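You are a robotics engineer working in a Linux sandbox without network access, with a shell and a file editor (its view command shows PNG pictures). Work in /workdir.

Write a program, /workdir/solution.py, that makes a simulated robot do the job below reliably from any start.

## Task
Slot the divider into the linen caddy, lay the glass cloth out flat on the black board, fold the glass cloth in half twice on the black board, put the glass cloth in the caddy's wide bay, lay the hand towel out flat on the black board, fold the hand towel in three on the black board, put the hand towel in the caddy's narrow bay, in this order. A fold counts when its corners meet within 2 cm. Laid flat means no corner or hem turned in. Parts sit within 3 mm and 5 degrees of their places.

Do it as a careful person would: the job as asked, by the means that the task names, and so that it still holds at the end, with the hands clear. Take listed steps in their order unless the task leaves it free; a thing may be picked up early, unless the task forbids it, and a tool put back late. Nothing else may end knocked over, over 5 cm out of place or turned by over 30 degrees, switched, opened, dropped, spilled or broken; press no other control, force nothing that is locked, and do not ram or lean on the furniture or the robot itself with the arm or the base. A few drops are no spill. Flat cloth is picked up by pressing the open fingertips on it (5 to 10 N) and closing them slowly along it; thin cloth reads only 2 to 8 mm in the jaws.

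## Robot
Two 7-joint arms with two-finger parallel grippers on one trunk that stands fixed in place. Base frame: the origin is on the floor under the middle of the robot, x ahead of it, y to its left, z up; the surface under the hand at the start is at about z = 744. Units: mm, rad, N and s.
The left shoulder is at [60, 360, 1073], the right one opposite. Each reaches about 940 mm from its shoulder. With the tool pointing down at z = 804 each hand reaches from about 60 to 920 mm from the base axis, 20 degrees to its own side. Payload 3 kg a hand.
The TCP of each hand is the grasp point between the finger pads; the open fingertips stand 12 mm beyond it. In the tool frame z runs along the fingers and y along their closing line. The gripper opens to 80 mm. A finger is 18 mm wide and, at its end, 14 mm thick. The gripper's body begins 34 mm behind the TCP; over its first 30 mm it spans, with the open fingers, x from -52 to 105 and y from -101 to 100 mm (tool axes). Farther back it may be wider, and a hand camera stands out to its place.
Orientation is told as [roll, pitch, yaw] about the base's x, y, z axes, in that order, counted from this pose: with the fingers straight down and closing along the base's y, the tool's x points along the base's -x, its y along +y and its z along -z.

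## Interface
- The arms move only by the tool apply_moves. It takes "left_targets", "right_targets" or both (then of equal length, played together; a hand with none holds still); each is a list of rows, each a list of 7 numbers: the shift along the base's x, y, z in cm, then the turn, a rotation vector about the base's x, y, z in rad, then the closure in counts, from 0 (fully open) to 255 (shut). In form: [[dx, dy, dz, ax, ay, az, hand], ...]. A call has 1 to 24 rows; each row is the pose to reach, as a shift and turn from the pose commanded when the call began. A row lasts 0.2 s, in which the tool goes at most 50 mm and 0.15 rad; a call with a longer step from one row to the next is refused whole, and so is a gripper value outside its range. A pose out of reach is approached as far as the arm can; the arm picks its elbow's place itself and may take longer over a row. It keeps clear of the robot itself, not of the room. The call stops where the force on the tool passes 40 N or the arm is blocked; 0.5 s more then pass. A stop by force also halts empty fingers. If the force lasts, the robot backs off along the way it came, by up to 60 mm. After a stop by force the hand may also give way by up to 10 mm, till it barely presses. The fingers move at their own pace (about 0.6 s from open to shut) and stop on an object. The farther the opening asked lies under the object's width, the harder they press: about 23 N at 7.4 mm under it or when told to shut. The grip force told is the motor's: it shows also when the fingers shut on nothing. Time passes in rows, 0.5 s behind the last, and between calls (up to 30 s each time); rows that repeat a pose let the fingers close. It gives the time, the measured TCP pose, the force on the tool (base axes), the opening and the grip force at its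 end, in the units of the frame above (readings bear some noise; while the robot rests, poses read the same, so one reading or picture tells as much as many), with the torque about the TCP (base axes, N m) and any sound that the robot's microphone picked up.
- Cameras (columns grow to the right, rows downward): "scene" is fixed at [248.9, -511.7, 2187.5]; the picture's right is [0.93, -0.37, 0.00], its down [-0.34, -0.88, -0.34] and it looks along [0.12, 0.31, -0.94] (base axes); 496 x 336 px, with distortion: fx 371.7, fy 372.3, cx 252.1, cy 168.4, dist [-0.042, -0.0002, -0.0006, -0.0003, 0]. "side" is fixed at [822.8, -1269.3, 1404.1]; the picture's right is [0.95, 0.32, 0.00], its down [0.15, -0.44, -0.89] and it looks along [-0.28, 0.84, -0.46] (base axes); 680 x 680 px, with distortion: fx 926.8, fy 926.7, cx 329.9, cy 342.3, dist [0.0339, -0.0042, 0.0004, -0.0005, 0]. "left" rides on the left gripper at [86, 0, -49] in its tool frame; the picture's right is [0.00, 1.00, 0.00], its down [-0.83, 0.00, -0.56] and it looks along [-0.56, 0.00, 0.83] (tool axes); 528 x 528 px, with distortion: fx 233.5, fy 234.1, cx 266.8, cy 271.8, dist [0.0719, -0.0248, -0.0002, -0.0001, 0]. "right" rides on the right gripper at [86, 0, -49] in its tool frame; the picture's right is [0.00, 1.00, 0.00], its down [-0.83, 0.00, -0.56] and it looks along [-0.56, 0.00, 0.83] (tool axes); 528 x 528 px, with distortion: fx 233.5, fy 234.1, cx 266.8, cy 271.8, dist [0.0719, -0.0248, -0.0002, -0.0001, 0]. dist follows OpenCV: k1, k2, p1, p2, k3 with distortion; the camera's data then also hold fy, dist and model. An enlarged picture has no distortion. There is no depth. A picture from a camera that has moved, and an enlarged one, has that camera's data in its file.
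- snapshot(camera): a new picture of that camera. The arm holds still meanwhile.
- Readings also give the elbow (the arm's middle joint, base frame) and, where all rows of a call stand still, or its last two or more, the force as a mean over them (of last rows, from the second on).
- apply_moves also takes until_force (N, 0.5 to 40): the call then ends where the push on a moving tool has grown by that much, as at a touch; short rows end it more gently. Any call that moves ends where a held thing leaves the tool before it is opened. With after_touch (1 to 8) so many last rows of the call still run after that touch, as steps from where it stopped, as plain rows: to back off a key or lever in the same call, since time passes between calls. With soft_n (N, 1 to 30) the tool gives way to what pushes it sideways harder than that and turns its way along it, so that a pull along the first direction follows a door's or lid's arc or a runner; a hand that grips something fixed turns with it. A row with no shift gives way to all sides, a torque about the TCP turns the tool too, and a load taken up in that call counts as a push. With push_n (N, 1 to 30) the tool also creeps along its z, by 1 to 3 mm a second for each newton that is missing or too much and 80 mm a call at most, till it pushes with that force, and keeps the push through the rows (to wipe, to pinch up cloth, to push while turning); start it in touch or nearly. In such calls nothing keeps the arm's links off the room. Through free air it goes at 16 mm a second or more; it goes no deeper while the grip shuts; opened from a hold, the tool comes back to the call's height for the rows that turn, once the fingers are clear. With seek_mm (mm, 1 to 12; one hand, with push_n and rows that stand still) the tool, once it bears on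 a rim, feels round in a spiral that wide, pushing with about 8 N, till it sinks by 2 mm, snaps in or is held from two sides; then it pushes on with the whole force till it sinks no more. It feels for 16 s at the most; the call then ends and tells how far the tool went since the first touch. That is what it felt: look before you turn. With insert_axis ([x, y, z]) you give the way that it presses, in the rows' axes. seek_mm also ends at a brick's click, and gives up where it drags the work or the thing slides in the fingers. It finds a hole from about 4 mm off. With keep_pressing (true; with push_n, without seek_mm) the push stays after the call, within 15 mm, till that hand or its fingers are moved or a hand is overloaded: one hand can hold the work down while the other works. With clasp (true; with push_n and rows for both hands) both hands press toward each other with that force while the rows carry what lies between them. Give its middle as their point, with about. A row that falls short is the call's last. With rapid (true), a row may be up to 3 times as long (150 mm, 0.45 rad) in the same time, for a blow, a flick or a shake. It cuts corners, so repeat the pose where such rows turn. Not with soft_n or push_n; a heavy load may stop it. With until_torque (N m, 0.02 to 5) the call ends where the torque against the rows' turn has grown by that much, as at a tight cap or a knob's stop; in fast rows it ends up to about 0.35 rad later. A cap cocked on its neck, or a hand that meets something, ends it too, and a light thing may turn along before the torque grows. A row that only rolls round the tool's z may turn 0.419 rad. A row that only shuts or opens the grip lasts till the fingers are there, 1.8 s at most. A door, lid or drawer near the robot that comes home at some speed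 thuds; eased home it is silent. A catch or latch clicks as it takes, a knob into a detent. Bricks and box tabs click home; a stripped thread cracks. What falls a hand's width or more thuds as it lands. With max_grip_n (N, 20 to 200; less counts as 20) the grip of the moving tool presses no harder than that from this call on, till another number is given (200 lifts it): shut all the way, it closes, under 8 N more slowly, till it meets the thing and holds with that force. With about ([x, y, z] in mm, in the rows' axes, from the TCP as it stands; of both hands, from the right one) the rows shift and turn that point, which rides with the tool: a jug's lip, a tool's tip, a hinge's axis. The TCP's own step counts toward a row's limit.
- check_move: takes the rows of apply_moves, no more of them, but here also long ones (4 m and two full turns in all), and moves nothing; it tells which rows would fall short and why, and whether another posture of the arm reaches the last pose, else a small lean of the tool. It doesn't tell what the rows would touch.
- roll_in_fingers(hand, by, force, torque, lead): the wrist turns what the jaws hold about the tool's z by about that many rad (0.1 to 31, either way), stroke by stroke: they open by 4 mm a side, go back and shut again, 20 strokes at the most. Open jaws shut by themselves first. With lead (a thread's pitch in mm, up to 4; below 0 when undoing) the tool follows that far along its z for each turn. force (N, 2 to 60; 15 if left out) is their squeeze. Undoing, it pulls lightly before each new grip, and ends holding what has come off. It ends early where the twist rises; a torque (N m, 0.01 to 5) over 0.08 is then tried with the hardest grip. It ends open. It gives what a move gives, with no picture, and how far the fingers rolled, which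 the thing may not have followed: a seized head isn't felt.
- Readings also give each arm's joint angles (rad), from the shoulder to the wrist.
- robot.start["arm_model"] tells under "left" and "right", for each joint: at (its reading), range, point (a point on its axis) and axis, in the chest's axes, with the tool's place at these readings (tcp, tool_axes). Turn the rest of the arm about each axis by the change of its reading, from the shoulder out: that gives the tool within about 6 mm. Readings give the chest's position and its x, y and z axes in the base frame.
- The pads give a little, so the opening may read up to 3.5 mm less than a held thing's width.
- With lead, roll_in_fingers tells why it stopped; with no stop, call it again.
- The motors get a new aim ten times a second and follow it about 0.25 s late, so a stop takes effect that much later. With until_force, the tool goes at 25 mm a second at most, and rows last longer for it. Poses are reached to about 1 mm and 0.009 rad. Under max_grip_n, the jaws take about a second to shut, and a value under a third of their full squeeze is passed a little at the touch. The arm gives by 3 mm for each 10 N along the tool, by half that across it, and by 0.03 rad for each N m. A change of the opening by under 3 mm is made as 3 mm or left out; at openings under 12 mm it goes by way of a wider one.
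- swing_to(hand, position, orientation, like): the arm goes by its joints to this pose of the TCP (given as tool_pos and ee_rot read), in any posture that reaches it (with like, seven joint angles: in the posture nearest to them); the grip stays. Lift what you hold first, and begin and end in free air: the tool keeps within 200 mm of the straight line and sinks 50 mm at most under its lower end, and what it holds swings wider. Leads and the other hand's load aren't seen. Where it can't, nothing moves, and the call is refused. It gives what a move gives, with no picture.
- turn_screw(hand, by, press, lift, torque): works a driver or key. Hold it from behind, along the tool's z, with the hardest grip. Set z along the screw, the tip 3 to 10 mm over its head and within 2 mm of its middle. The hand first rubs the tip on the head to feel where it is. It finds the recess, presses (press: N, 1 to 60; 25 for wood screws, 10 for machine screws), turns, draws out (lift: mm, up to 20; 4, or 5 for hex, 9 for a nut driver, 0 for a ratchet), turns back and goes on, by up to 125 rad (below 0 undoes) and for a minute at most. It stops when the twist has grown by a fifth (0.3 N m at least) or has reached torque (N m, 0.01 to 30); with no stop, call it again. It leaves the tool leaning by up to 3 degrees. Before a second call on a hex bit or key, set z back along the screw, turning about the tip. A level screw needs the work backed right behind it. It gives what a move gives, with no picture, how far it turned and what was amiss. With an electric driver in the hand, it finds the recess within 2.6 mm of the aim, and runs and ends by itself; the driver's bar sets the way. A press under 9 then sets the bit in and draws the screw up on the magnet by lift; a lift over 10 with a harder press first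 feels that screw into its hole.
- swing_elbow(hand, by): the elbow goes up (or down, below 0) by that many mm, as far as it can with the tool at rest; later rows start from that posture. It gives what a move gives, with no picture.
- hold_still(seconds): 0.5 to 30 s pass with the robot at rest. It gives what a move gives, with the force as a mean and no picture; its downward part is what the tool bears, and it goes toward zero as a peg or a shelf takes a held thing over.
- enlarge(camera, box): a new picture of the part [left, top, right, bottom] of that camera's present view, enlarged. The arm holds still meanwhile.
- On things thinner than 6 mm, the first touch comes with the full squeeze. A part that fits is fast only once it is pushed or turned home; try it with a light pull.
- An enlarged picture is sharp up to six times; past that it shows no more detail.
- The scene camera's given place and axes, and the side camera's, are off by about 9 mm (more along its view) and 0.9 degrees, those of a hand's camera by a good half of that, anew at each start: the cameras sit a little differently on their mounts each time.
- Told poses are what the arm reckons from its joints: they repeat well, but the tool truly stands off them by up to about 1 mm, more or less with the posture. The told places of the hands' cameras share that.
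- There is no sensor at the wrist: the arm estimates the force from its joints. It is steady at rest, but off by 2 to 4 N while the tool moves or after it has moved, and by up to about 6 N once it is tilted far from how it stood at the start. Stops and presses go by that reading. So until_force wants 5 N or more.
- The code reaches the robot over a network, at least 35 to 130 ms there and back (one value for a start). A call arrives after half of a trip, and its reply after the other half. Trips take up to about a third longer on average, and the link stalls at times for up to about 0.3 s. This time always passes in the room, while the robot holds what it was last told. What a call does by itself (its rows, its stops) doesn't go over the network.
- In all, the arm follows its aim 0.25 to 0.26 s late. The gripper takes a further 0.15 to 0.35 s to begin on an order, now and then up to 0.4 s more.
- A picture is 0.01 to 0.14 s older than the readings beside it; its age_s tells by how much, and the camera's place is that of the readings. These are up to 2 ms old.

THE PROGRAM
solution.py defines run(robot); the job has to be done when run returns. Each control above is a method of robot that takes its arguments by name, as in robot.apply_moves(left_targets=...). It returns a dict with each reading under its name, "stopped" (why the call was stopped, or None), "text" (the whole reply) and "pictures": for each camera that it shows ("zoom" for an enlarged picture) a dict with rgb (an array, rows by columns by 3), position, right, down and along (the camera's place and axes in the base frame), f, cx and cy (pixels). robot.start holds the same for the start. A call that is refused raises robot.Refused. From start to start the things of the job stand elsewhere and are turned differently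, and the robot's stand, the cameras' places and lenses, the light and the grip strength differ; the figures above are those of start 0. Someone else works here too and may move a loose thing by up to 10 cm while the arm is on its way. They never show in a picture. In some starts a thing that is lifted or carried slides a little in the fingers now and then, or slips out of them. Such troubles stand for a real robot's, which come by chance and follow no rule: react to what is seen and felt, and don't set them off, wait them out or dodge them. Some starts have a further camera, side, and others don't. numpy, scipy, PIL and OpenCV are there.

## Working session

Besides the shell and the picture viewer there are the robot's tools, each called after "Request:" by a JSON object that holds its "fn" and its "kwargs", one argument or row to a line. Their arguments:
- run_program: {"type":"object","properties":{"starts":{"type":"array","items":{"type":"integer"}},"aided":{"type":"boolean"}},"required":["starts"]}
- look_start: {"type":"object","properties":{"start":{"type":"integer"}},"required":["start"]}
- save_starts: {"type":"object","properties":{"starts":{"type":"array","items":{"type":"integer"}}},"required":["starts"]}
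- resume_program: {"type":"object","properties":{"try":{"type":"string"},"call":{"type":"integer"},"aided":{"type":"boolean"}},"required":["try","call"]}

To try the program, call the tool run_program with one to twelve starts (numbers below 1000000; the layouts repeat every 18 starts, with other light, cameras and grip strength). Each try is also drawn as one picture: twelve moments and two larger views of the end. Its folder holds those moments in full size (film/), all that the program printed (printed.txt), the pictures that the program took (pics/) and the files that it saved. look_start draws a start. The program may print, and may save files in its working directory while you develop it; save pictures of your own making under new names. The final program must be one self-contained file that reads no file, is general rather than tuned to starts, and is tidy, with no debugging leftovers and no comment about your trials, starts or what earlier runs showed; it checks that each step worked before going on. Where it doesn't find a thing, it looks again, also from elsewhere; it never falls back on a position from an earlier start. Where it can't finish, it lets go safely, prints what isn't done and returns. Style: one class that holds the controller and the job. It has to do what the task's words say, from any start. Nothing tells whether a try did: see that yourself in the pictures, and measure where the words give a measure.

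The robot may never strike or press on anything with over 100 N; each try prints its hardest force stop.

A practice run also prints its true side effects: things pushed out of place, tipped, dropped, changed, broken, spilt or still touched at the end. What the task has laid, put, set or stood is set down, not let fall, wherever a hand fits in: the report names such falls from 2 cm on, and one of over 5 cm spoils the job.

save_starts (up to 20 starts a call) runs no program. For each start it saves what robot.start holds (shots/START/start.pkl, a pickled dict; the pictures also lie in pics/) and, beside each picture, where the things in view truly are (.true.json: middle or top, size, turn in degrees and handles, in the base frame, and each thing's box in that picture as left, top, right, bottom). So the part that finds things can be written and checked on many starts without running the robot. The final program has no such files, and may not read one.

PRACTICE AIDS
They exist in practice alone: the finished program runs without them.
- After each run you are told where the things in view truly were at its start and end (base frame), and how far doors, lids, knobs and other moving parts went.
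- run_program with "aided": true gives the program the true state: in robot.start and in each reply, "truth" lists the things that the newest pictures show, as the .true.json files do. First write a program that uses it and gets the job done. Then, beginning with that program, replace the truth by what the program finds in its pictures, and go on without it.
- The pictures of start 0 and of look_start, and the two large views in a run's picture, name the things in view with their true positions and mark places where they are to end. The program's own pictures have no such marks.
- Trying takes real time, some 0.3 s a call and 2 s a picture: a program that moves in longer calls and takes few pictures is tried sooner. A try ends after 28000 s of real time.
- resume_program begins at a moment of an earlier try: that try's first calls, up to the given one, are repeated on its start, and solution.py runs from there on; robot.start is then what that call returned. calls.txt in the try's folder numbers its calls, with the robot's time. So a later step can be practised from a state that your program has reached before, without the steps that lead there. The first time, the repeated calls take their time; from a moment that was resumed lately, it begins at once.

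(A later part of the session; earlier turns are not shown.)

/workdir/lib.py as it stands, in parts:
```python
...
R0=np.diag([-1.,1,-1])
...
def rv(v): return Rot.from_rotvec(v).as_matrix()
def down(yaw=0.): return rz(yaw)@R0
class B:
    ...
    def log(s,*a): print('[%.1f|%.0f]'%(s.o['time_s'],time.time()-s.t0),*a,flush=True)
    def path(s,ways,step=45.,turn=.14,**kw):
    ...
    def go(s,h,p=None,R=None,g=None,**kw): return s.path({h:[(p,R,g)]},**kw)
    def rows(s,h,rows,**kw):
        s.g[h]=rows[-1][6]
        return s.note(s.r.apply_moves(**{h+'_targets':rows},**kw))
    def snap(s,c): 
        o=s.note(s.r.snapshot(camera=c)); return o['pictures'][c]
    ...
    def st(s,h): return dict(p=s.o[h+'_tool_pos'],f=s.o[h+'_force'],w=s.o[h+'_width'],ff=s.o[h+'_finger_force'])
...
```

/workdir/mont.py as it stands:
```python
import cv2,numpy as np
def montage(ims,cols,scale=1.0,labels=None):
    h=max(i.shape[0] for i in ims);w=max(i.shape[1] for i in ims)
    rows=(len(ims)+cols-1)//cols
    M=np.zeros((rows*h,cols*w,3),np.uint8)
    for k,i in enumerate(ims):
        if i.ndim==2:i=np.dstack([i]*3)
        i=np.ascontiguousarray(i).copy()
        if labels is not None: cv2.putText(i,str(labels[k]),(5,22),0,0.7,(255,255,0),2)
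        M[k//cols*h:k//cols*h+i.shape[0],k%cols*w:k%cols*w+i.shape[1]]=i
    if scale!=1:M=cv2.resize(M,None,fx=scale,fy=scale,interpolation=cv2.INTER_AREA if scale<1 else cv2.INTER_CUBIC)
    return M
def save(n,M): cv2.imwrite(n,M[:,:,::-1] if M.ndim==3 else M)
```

```bash
cd /workdir; cut -c1-900 runs/003_start0/printed.txt | head -70; cat runs/003_start0/calls.txt | cut -c1-200
```

```text
/workdir/runs/003_start0 ['.link', 'solution.py', 'printed.txt', 'pics'] ['Refused', 'start']
[{'name': 'divider', 'centre': [645.0, -396.0, 766.0], 'size': [12.0, 288.0, 52.0], 'yaw': 7.0, 'tilt': 0, 'foot_top_z': [740.0, 792.0]}, {'name': 'glass cloth', 'centre': [469.0, 423.0, 774.0], 'corners': [[394.0, 489.0, 741.0], [467.0, 313.0, 750.0], [541.0, 404.0, 762.0], [476.0, 505.0, 793.0]], 'top_z': 847.0, 'own_corners': [[475.0, 414.0, 741.0], [467.0, 313.0, 750.0], [530.0, 410.0, 741.0], [394.0, 489.0, 741.0]], 'lies_open': 0.13}, {'name': 'black board', 'top': [525.0, 28.0, 744.0], 'size': [436.0, 516.0], 'yaw': -90.0}, {'name': "caddy's wide bay", 'top': [430.0, -486.0, 746.0], 'size': [196.0, 290.0], 'yaw': -90.0}, {'name': 'hand towel', 'centre': [700.0, 366.0, 762.0], 'corners': [[640.0, 462.0, 756.0], [676.0, 259.0, 756.0], [784.0, 334.0, 750.0], [716.0, 499.0, 747.0]], 'top_z': 807.0, 'own_corners': [[729.0, 361.0, 743.0], [747.0, 269.0, 770.0], [781.0, 346.0, 762.0], [7
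{'stopped': None, 'text': '4.09 times; it has an f, cx and cy of its own', '4.09 times; it has an f, cx and cy of its own': ''} {'zoom': {'position': array([ 248.9, -511.7, 2187.5]), 'right': array([ 0.9308, -0.3656,  0.    ]), 'down': array([-0.3444, -0.8767, -0.3358]), 'along': array([ 0.1228,  0.3126, -0.9419]), 'f': 1522.1, 'cx': 376.0, 'cy': 557.0, 'age_s': 0.027, 'rgb': (331, 496, 3)}}
[0.0|1] zoomed
(528, 528, 3) 573.0
(528, 528, 3) 776.9
[0.0|4] zoomed
time_s: 3.1
left_tool_pos: [468.4, 422.8, 900.1]
left_ee_rot: [0.0, 0.002, 0.0]
left_force: [-0.5, -0.9, 0.5]
left_ft_torque: [0.08, -0.06, 0.13]
left_width: 80.0
left_finger_force: 0.0
left_joint angles: [-0.087, -0.079, -0.066, 2.681, -0.01, 0.541, -0.145]
left_elbow: [117.0, 371.0, 1394.0]
right_tool_pos: [451.0, -450.0, 1100.1]
right_ee_rot: [0.002, 0.002, 0.0]
right_force: [0.0, -1.0, -0.7]
right_ft_torque: [0.05, -0.07, 0.05]
right_width: 80.0
right_finger_force: 0.1
right_joint angles: [0.031, -0.485, -0.232, 2.47, -0.117, 1.15, -0.126]
right_elbow: [-16.0, -381.0, 1390.1]
left joints allow a turn about the tool's z of: [3.491, -2.269]
right joints allow a turn about the tool's z of: [3.316, -4.363]
chest position: [-0.0, -0.1, 1073.1]
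chest axes: [[1.0, -0.0001, 0.0], [0.0001, 1.0, 0.0], [0.0, 0.0, 1.0]] []
[3.1|6] moved
[5.1|10] {'p': [469.6, 423.1, 775.7], 'f': [0.2, -0.9, 1.6], 'w': 80.0, 'ff': 0.1}
[10.7|30] {'p': [469.4, 423.1, 775.8], 'f': [-0.2, 0.1, 1.9], 'w': 8.8, 'ff': 10.6} time_s: 10.7
left_tool_pos: [469.4, 423.1, 775.8]
left_ee_rot: [-0.003, -0.001, -0.002]
left_force: [-0.2, 0.1, 1.9]
left_mean force: [0.0, -0.25, 1.81]
left_ft_torque: [0.0, -0.03, 0.11]
left_width: 8.8
left_finger_force: 10.6
left_joint angles: [-0.113, 0.323, -0.026, 2.644, 0.068, 0.175, -0.206]
left_elbow: [236.8, 382.1, 1347.0]
right_tool_pos: [450.8, -449.6, 1100.2]
right_ee_rot: [0.002, 0.002, 0.0]
right_force: [-0.8, -0.9, -0.5]
right_mean force: [-0.86, -0.8, -0.48]
right_ft_torque: [-0.07, -0.06, -0.03]
right_width: 80.0
right_finger_force: 0.2
right_joint angles: [0.031, -0.485, -0.232, 2.47, -0.117, 1.15, -0.126]
right_elbow: [-16.0, -381.0, 1390.1]
left joints allow a turn about the tool's z of: [4.363, -3.142]
chest position: [-0.0, -0.1, 1073.1]
chest axes: [[1.0, 0.0, 0.0], [0.0, 1.0, 0.0], [0.0, 0.0, 1.0]]
[13.1|42] {'p': [468.4, 423.0, 1148.6], 'f': [-0.2, -0.3, -1.0], 'w': 8.0, 'ff': 8.6} {'name': 'glass cloth', 'centre': [477.0, 424.0, 1084.0], 'corners': [[385.0, 467.0, 1052.0], [457.0, 358.0, 1110.0], [553.0, 409.0, 1109.0], [401.0, 480.0, 1075.0]], 'top_z': 1180.0, 'own_corners': [[435.0, 460.0, 945.0], [518.0, 406.0, 913.0], [553.0, 409.0, 1109.0], [385.0, 467.0, 1052.0]], 'lies_open': 0.08}
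[16.3|53] {'p': [525.6, 29.7, 1150.8], 'f': [-0.2, 0.6, 0.5], 'w': 8.0, 'ff': 8.7} {'name': 'glass cloth', 'centre': [535.0, 31.0, 1086.0], 'corners': [[445.0, 78.0, 1053.0], [514.0, -35.0, 1111.0], [609.0, 7.0, 1017.0], [531.0, 71.0, 1073.0]], 'top_z': 1182.0, 'own_corners': [[495.0, 70.0, 947.0], [579.0, 15.0, 915.0], [608.0, 16.0, 1110.0], [445.0, 78.0, 1053.0]], 'lies_open': 0.08}
[16.3|57] {'name': 'glass cloth', 'centre': [533.0, 34.0, 1086.0], 'corners': [[443.0, 74.0, 1053.0], [514.0, -35.0, 1111.0], [607.0, 17.0, 1110.0], [563.0, 78.0, 948.0]], 'top_z': 1182.0, 'own_corners': [[486.0, 64.0, 948.0], [569.0, 38.0, 914.0], [607.0, 17.0, 1110.0], [443.0, 74.0, 1053.0]], 'lies_open': 0.09}
[16.3|58]
[20.3|69] {'p': [525.4, 29.6, 1150.7], 'f': [-0.3, 0.7, 0.4], 'w': 8.0, 'ff': 8.3}
[20.3|71] {'name': 'glass cloth', 'centre': [534.0, 31.0, 1086.0], 'corners': [[443.0, 73.0, 1053.0], [514.0, -35.0, 1111.0], [606.0, 8.0, 1015.0], [459.0, 86.0, 1076.0]], 'top_z': 1182.0, 'own_corners': [[491.0, 65.0, 947.0], [575.0, 22.0, 914.0], [607.0, 17.0, 1110.0], [443.0, 73.0, 1053.0]], 'lies_open': 0.08}
[23.4|84] {'p': [525.8, 26.4, 820.0], 'f': [0.9, 1.2, 1.2], 'w': 8.0, 'ff': 8.3} {'name': 'glass cloth', 'centre': [538.0, 22.0, 784.0], 'corners': [[438.0, 71.0, 746.0], [513.0, -39.0, 782.0], [616.0, 21.0, 766.0], [467.0, 92.0, 766.0]], 'top_z': 851.0, 'own_corners': [[483.0, 53.0, 745.0], [582.0, 27.0, 745.0], [607.0, 9.0, 778.0], [438.0, 71.0, 746.0]], 'lies_open': 0.1}
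[27.0|93] {'p': [525.1, 28.6, 1100.6], 'f': [-0.5, -0.6, 1.4], 'w': 80.0, 'ff': 0.0} {'name': 'glass cloth', 'centre': [522.0, 26.0, 775.0], 'corners': [[436.0, 69.0, 746.0], [513.0, -48.0, 762.0], [611.0, 35.0, 769.0], [479.0, 112.0, 754.0]], 'top_z': 841.0, 'own_corners': [[483.0, 53.0, 745.0], [582.0, 27.0, 745.0], [575.0, 26.0, 805.0], [436.0, 69.0, 746.0]], 'lies_open': 0.12}
[27.0|96] {'name': 'glass cloth', 'centre': [522.0, 26.0, 775.0], 'corners': [[436.0, 69.0, 746.0], [513.0, -48.0, 762.0], [611.0, 35.0, 769.0], [479.0, 112.0, 754.0]], 'top_z': 841.0, 'own_corners': [[483.0, 53.0, 745.0], [582.0, 27.0, 745.0], [575.0, 26.0, 805.0], [436.0, 69.0, 746.0]], 'lies_open': 0.12}
1 0.1 s enlarge
2 0.2 s enlarge
3 0.3 s enlarge
4 3.1 s apply_moves
5 5.1 s apply_moves
6 10.7 s apply_moves
7 13.1 s apply_moves
8 16.3 s apply_moves
9 16.5 s snapshot
10 16.6 s snapshot
11 20.3 s hold_still
12 20.4 s snapshot
13 23.4 s apply_moves
14 25.0 s apply_moves
15 27.0 s apply_moves
16 27.1 s snapshot
17 27.2 s snapshot
```

View /workdir/runs/003_start0/film.png

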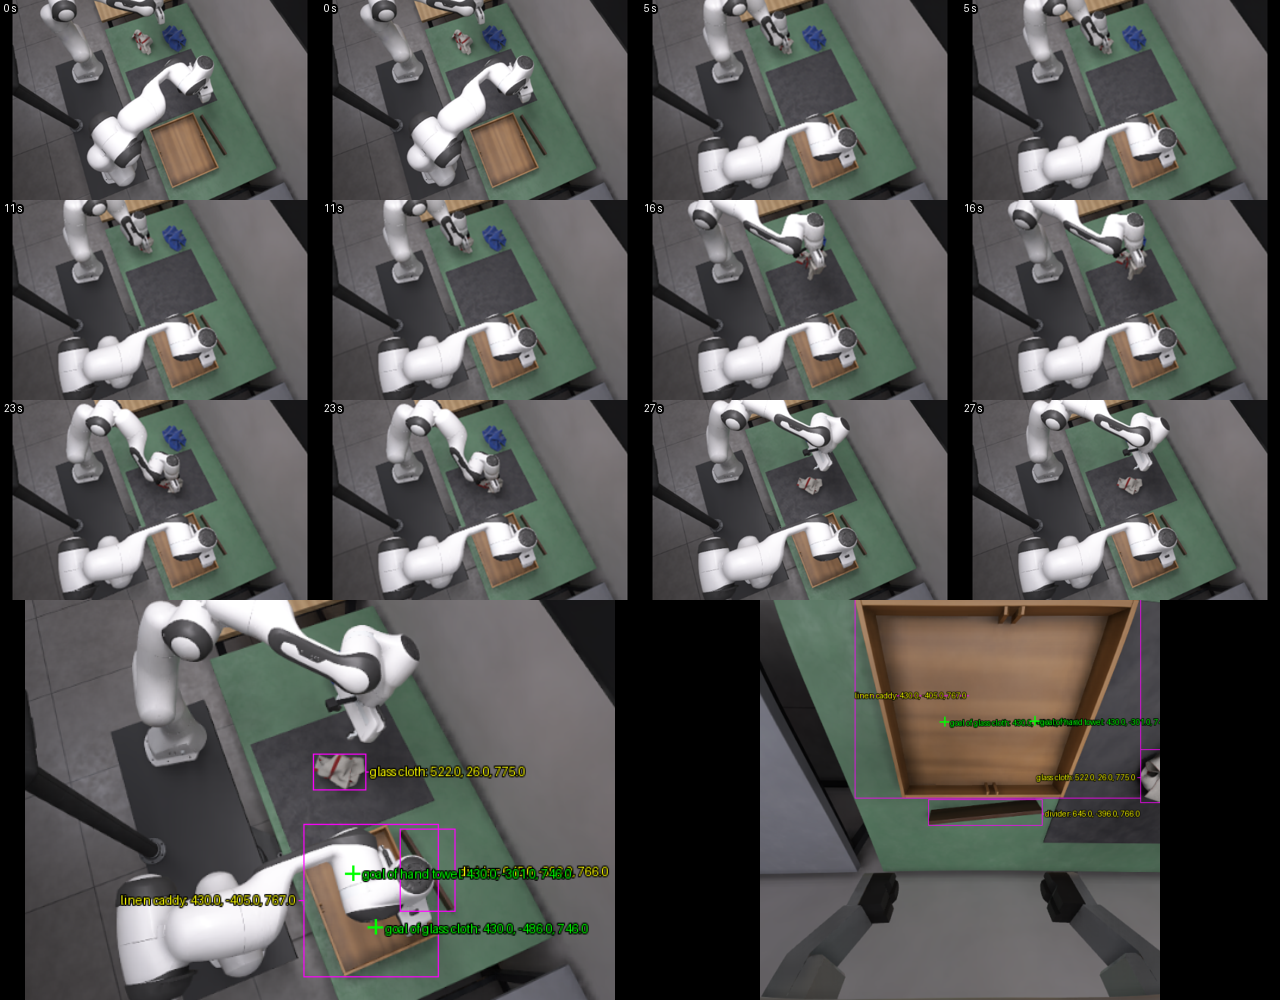

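```bash
cd /workdir; cat > show.py <<'E'
import sys,glob,cv2,os
from mont import *
# usage: show.py out cols size files...
out,cols,size=sys.argv[1],int(sys.argv[2]),int(sys.argv[3])
fs=sys.argv[4:]
ims=[]
for f in fs:
    i=cv2.imread(f)[:,:,::-1];k=size/max(i.shape[:2]);ims.append(cv2.resize(i,None,fx=k,fy=k,interpolation=cv2.INTER_AREA if k<1 else cv2.INTER_CUBIC))
save('view/'+out+'.png',montage(ims,cols,1,[os.path.basename(f)[:-4] for f in fs]))
E
python3 show.py a 3 560 runs/003_start0/pics/0{01,02,03,12,13,20}*.png
```

```text
(no output)
```

View /workdir/view/a.png

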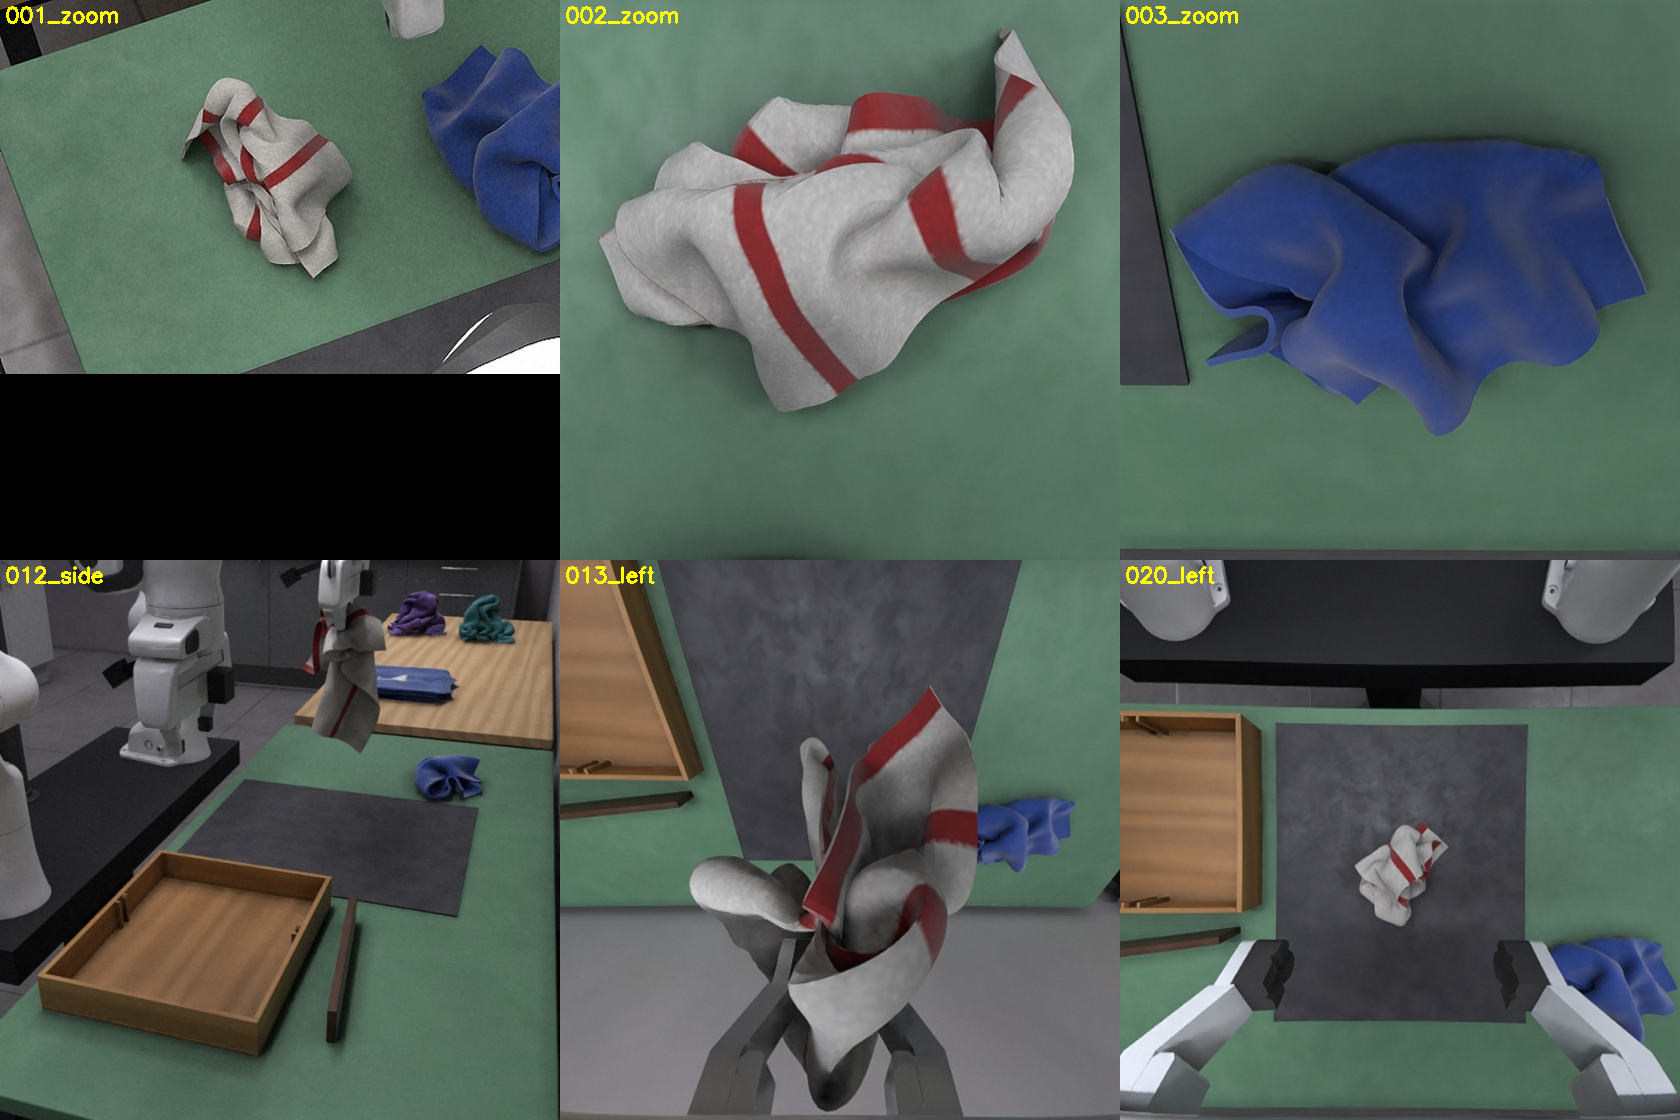

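```bash
cd /workdir; python3 -c "
import pickle,numpy as np
from lib import *
for s in range(18):
    d=pickle.load(open(f'shots/{s}/start.pkl','rb'))
    for h in ['left','right'][:1]:
        p=d['pictures'][h];R=Rot.from_euler('xyz',d[h+'_ee_rot']).as_matrix()@R0
        print(s,h,np.round(R.T@(p['position']-d[h+'_tool_pos'])),np.round(R.T@p['along'],2),np.round(R.T@p['right'],2),p['cx'],p['cy'], round(d['left_tool_pos'][0]))
"
cat >> lib.py <<'E'
SX=[565.0,598.6,427.3,406.1,672.8,473.4,507.5,462.2,483.9,519.6,600.4,652.7,624.2,567.9,403.9,617.8,408.6,547.0]
def startno(robot): return int(np.argmin(np.abs(np.array(SX)-robot.start['left_tool_pos'][0])))
def cnt(w): return int(round(255*(1-w/80)))
E
cat > e2.py <<'E'
def run(robot):
    b=B(robot);k=startno(robot)
    name='glass cloth' if k in(0,2,5) else 'hand towel'
    C=lambda:np.array(b.truth[name]['own_corners'])
    def rep(t):b.log(t,b.st('left'),C().tolist(),b.truth[name]['lies_open'])
    g=b.truth[name];c=np.array(g['centre'])
    bd=np.array(b.truth['black board']['top'])
    b.path({'left':[([c[0],c[1],880],down(0),cnt(40)),([c[0],c[1],772 if name[0]=='g' else 764],None,None)],'right':[([350,-550,1100],down(0),0),(None,None,None)]})
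    rep('down')
    b.rows('left',[[0]*6+[255]]);rep('closed')
    def lay():
        x0,x1=bd[0]+130,bd[0]-190
        b.go('left',[x0,bd[1],1230],down(0));rep('hang')
        b.snap('side')
        L=1230-C()[:,2].min()
        b.path({'left':[([x0,bd[1],744+L+10],None,None),([x1,bd[1],775],None,None)]},step=35);rep('laid')
        b.rows('left',[[0]*6+[cnt(40)]]);rep('open')
        b.path({'left':[([x1,bd[1],850],None,None),([bd[0]+50,bd[1],1050],rv([0,.5,0])@down(0),0)]});rep('look')
        b.snap('left')
    b.go('left',[c[0],c[1],1150]);lay()
    for it in range(2):
        cs=C();i=np.argmax(cs[:,0]);p=cs[i];d=np.array(b.truth[name]['centre'])-p;d[2]=0;d/=np.linalg.norm(d)
        a=np.arctan2(d[1],d[0])
        if it==0: yaw=a;q=p+d*25;w=30   # close across the corner
        else: yaw=a+np.pi/2;q=p+d*12;w=45
        yaw=(yaw+np.pi/2+.4)%np.pi-np.pi/2-.4
        b.path({'left':[([q[0],q[1],830],down(yaw),cnt(w)),([q[0],q[1],760],None,None)]});rep('at corner %d'%i)
        b.snap('left')
        b.rows('left',[[0]*6+[cnt(w)]]*3+[[0]*6+[cnt(x)] for x in np.linspace(w,0,6)[1:]],push_n=7);rep('pinched')
        b.go('left',[q[0],q[1],860]);rep('lifted')
        b.snap('left')
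        lay()
E
cat lib.py e2.py > solution.py
```

```text
0 left [ 86.  -0. -48.] [-0.56  0.    0.83] [-0.  1. -0.] 266.8 271.8 565
1 left [ 86.  -0. -48.] [-0.56  0.    0.83] [0. 1. 0.] 266.8 271.8 599
2 left [ 84.   0. -45.] [-0.56  0.    0.83] [0. 1. 0.] 266.8 271.8 427
3 left [ 85.   0. -46.] [-0.56  0.    0.83] [ 0.  1. -0.] 266.8 271.8 406
4 left [ 86.  -0. -47.] [-0.56 -0.    0.83] [-0.  1.  0.] 266.8 271.8 673
5 left [ 86.  -0. -48.] [-0.56  0.    0.83] [0. 1. 0.] 266.8 271.8 473
6 left [ 86.  -0. -48.] [-0.56  0.    0.83] [ 0.  1. -0.] 266.8 271.8 508
7 left [ 85.  -0. -48.] [-0.56  0.    0.83] [-0.  1. -0.] 266.8 271.8 462
8 left [ 86.   0. -48.] [-0.56 -0.    0.83] [0. 1. 0.] 266.8 271.8 484
9 left [ 86.  -0. -48.] [-0.56  0.    0.83] [ 0.  1. -0.] 266.8 271.8 520
10 left [ 86.   0. -48.] [-0.56  0.    0.83] [0. 1. 0.] 266.8 271.8 600
11 left [ 86.  -0. -48.] [-0.56  0.    0.83] [-0.  1. -0.] 266.8 271.8 653
12 left [ 87.  -0. -48.] [-0.56 -0.    0.83] [-0.  1.  0.] 266.8 271.8 624
13 left [ 87.  -0. -48.] [-0.56 -0.    0.83] [-0.  1.  0.] 266.8 271.8 568
14 left [ 86.   0. -48.] [-0.56  0.    0.83] [ 0.  1. -0.] 266.8 271.8 404
15 left [ 86.   0. -48.] [-0.56 -0.    0.83] [-0.  1. -0.] 266.8 271.8 618
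16 left [ 87.  -0. -48.] [-0.56  0.    0.83] [0. 1. 0.] 266.8 271.8 409
17 left [ 86.  -0. -48.] [-0.56  0.    0.83] [ 0.  1. -0.] 266.8 271.8 547
```

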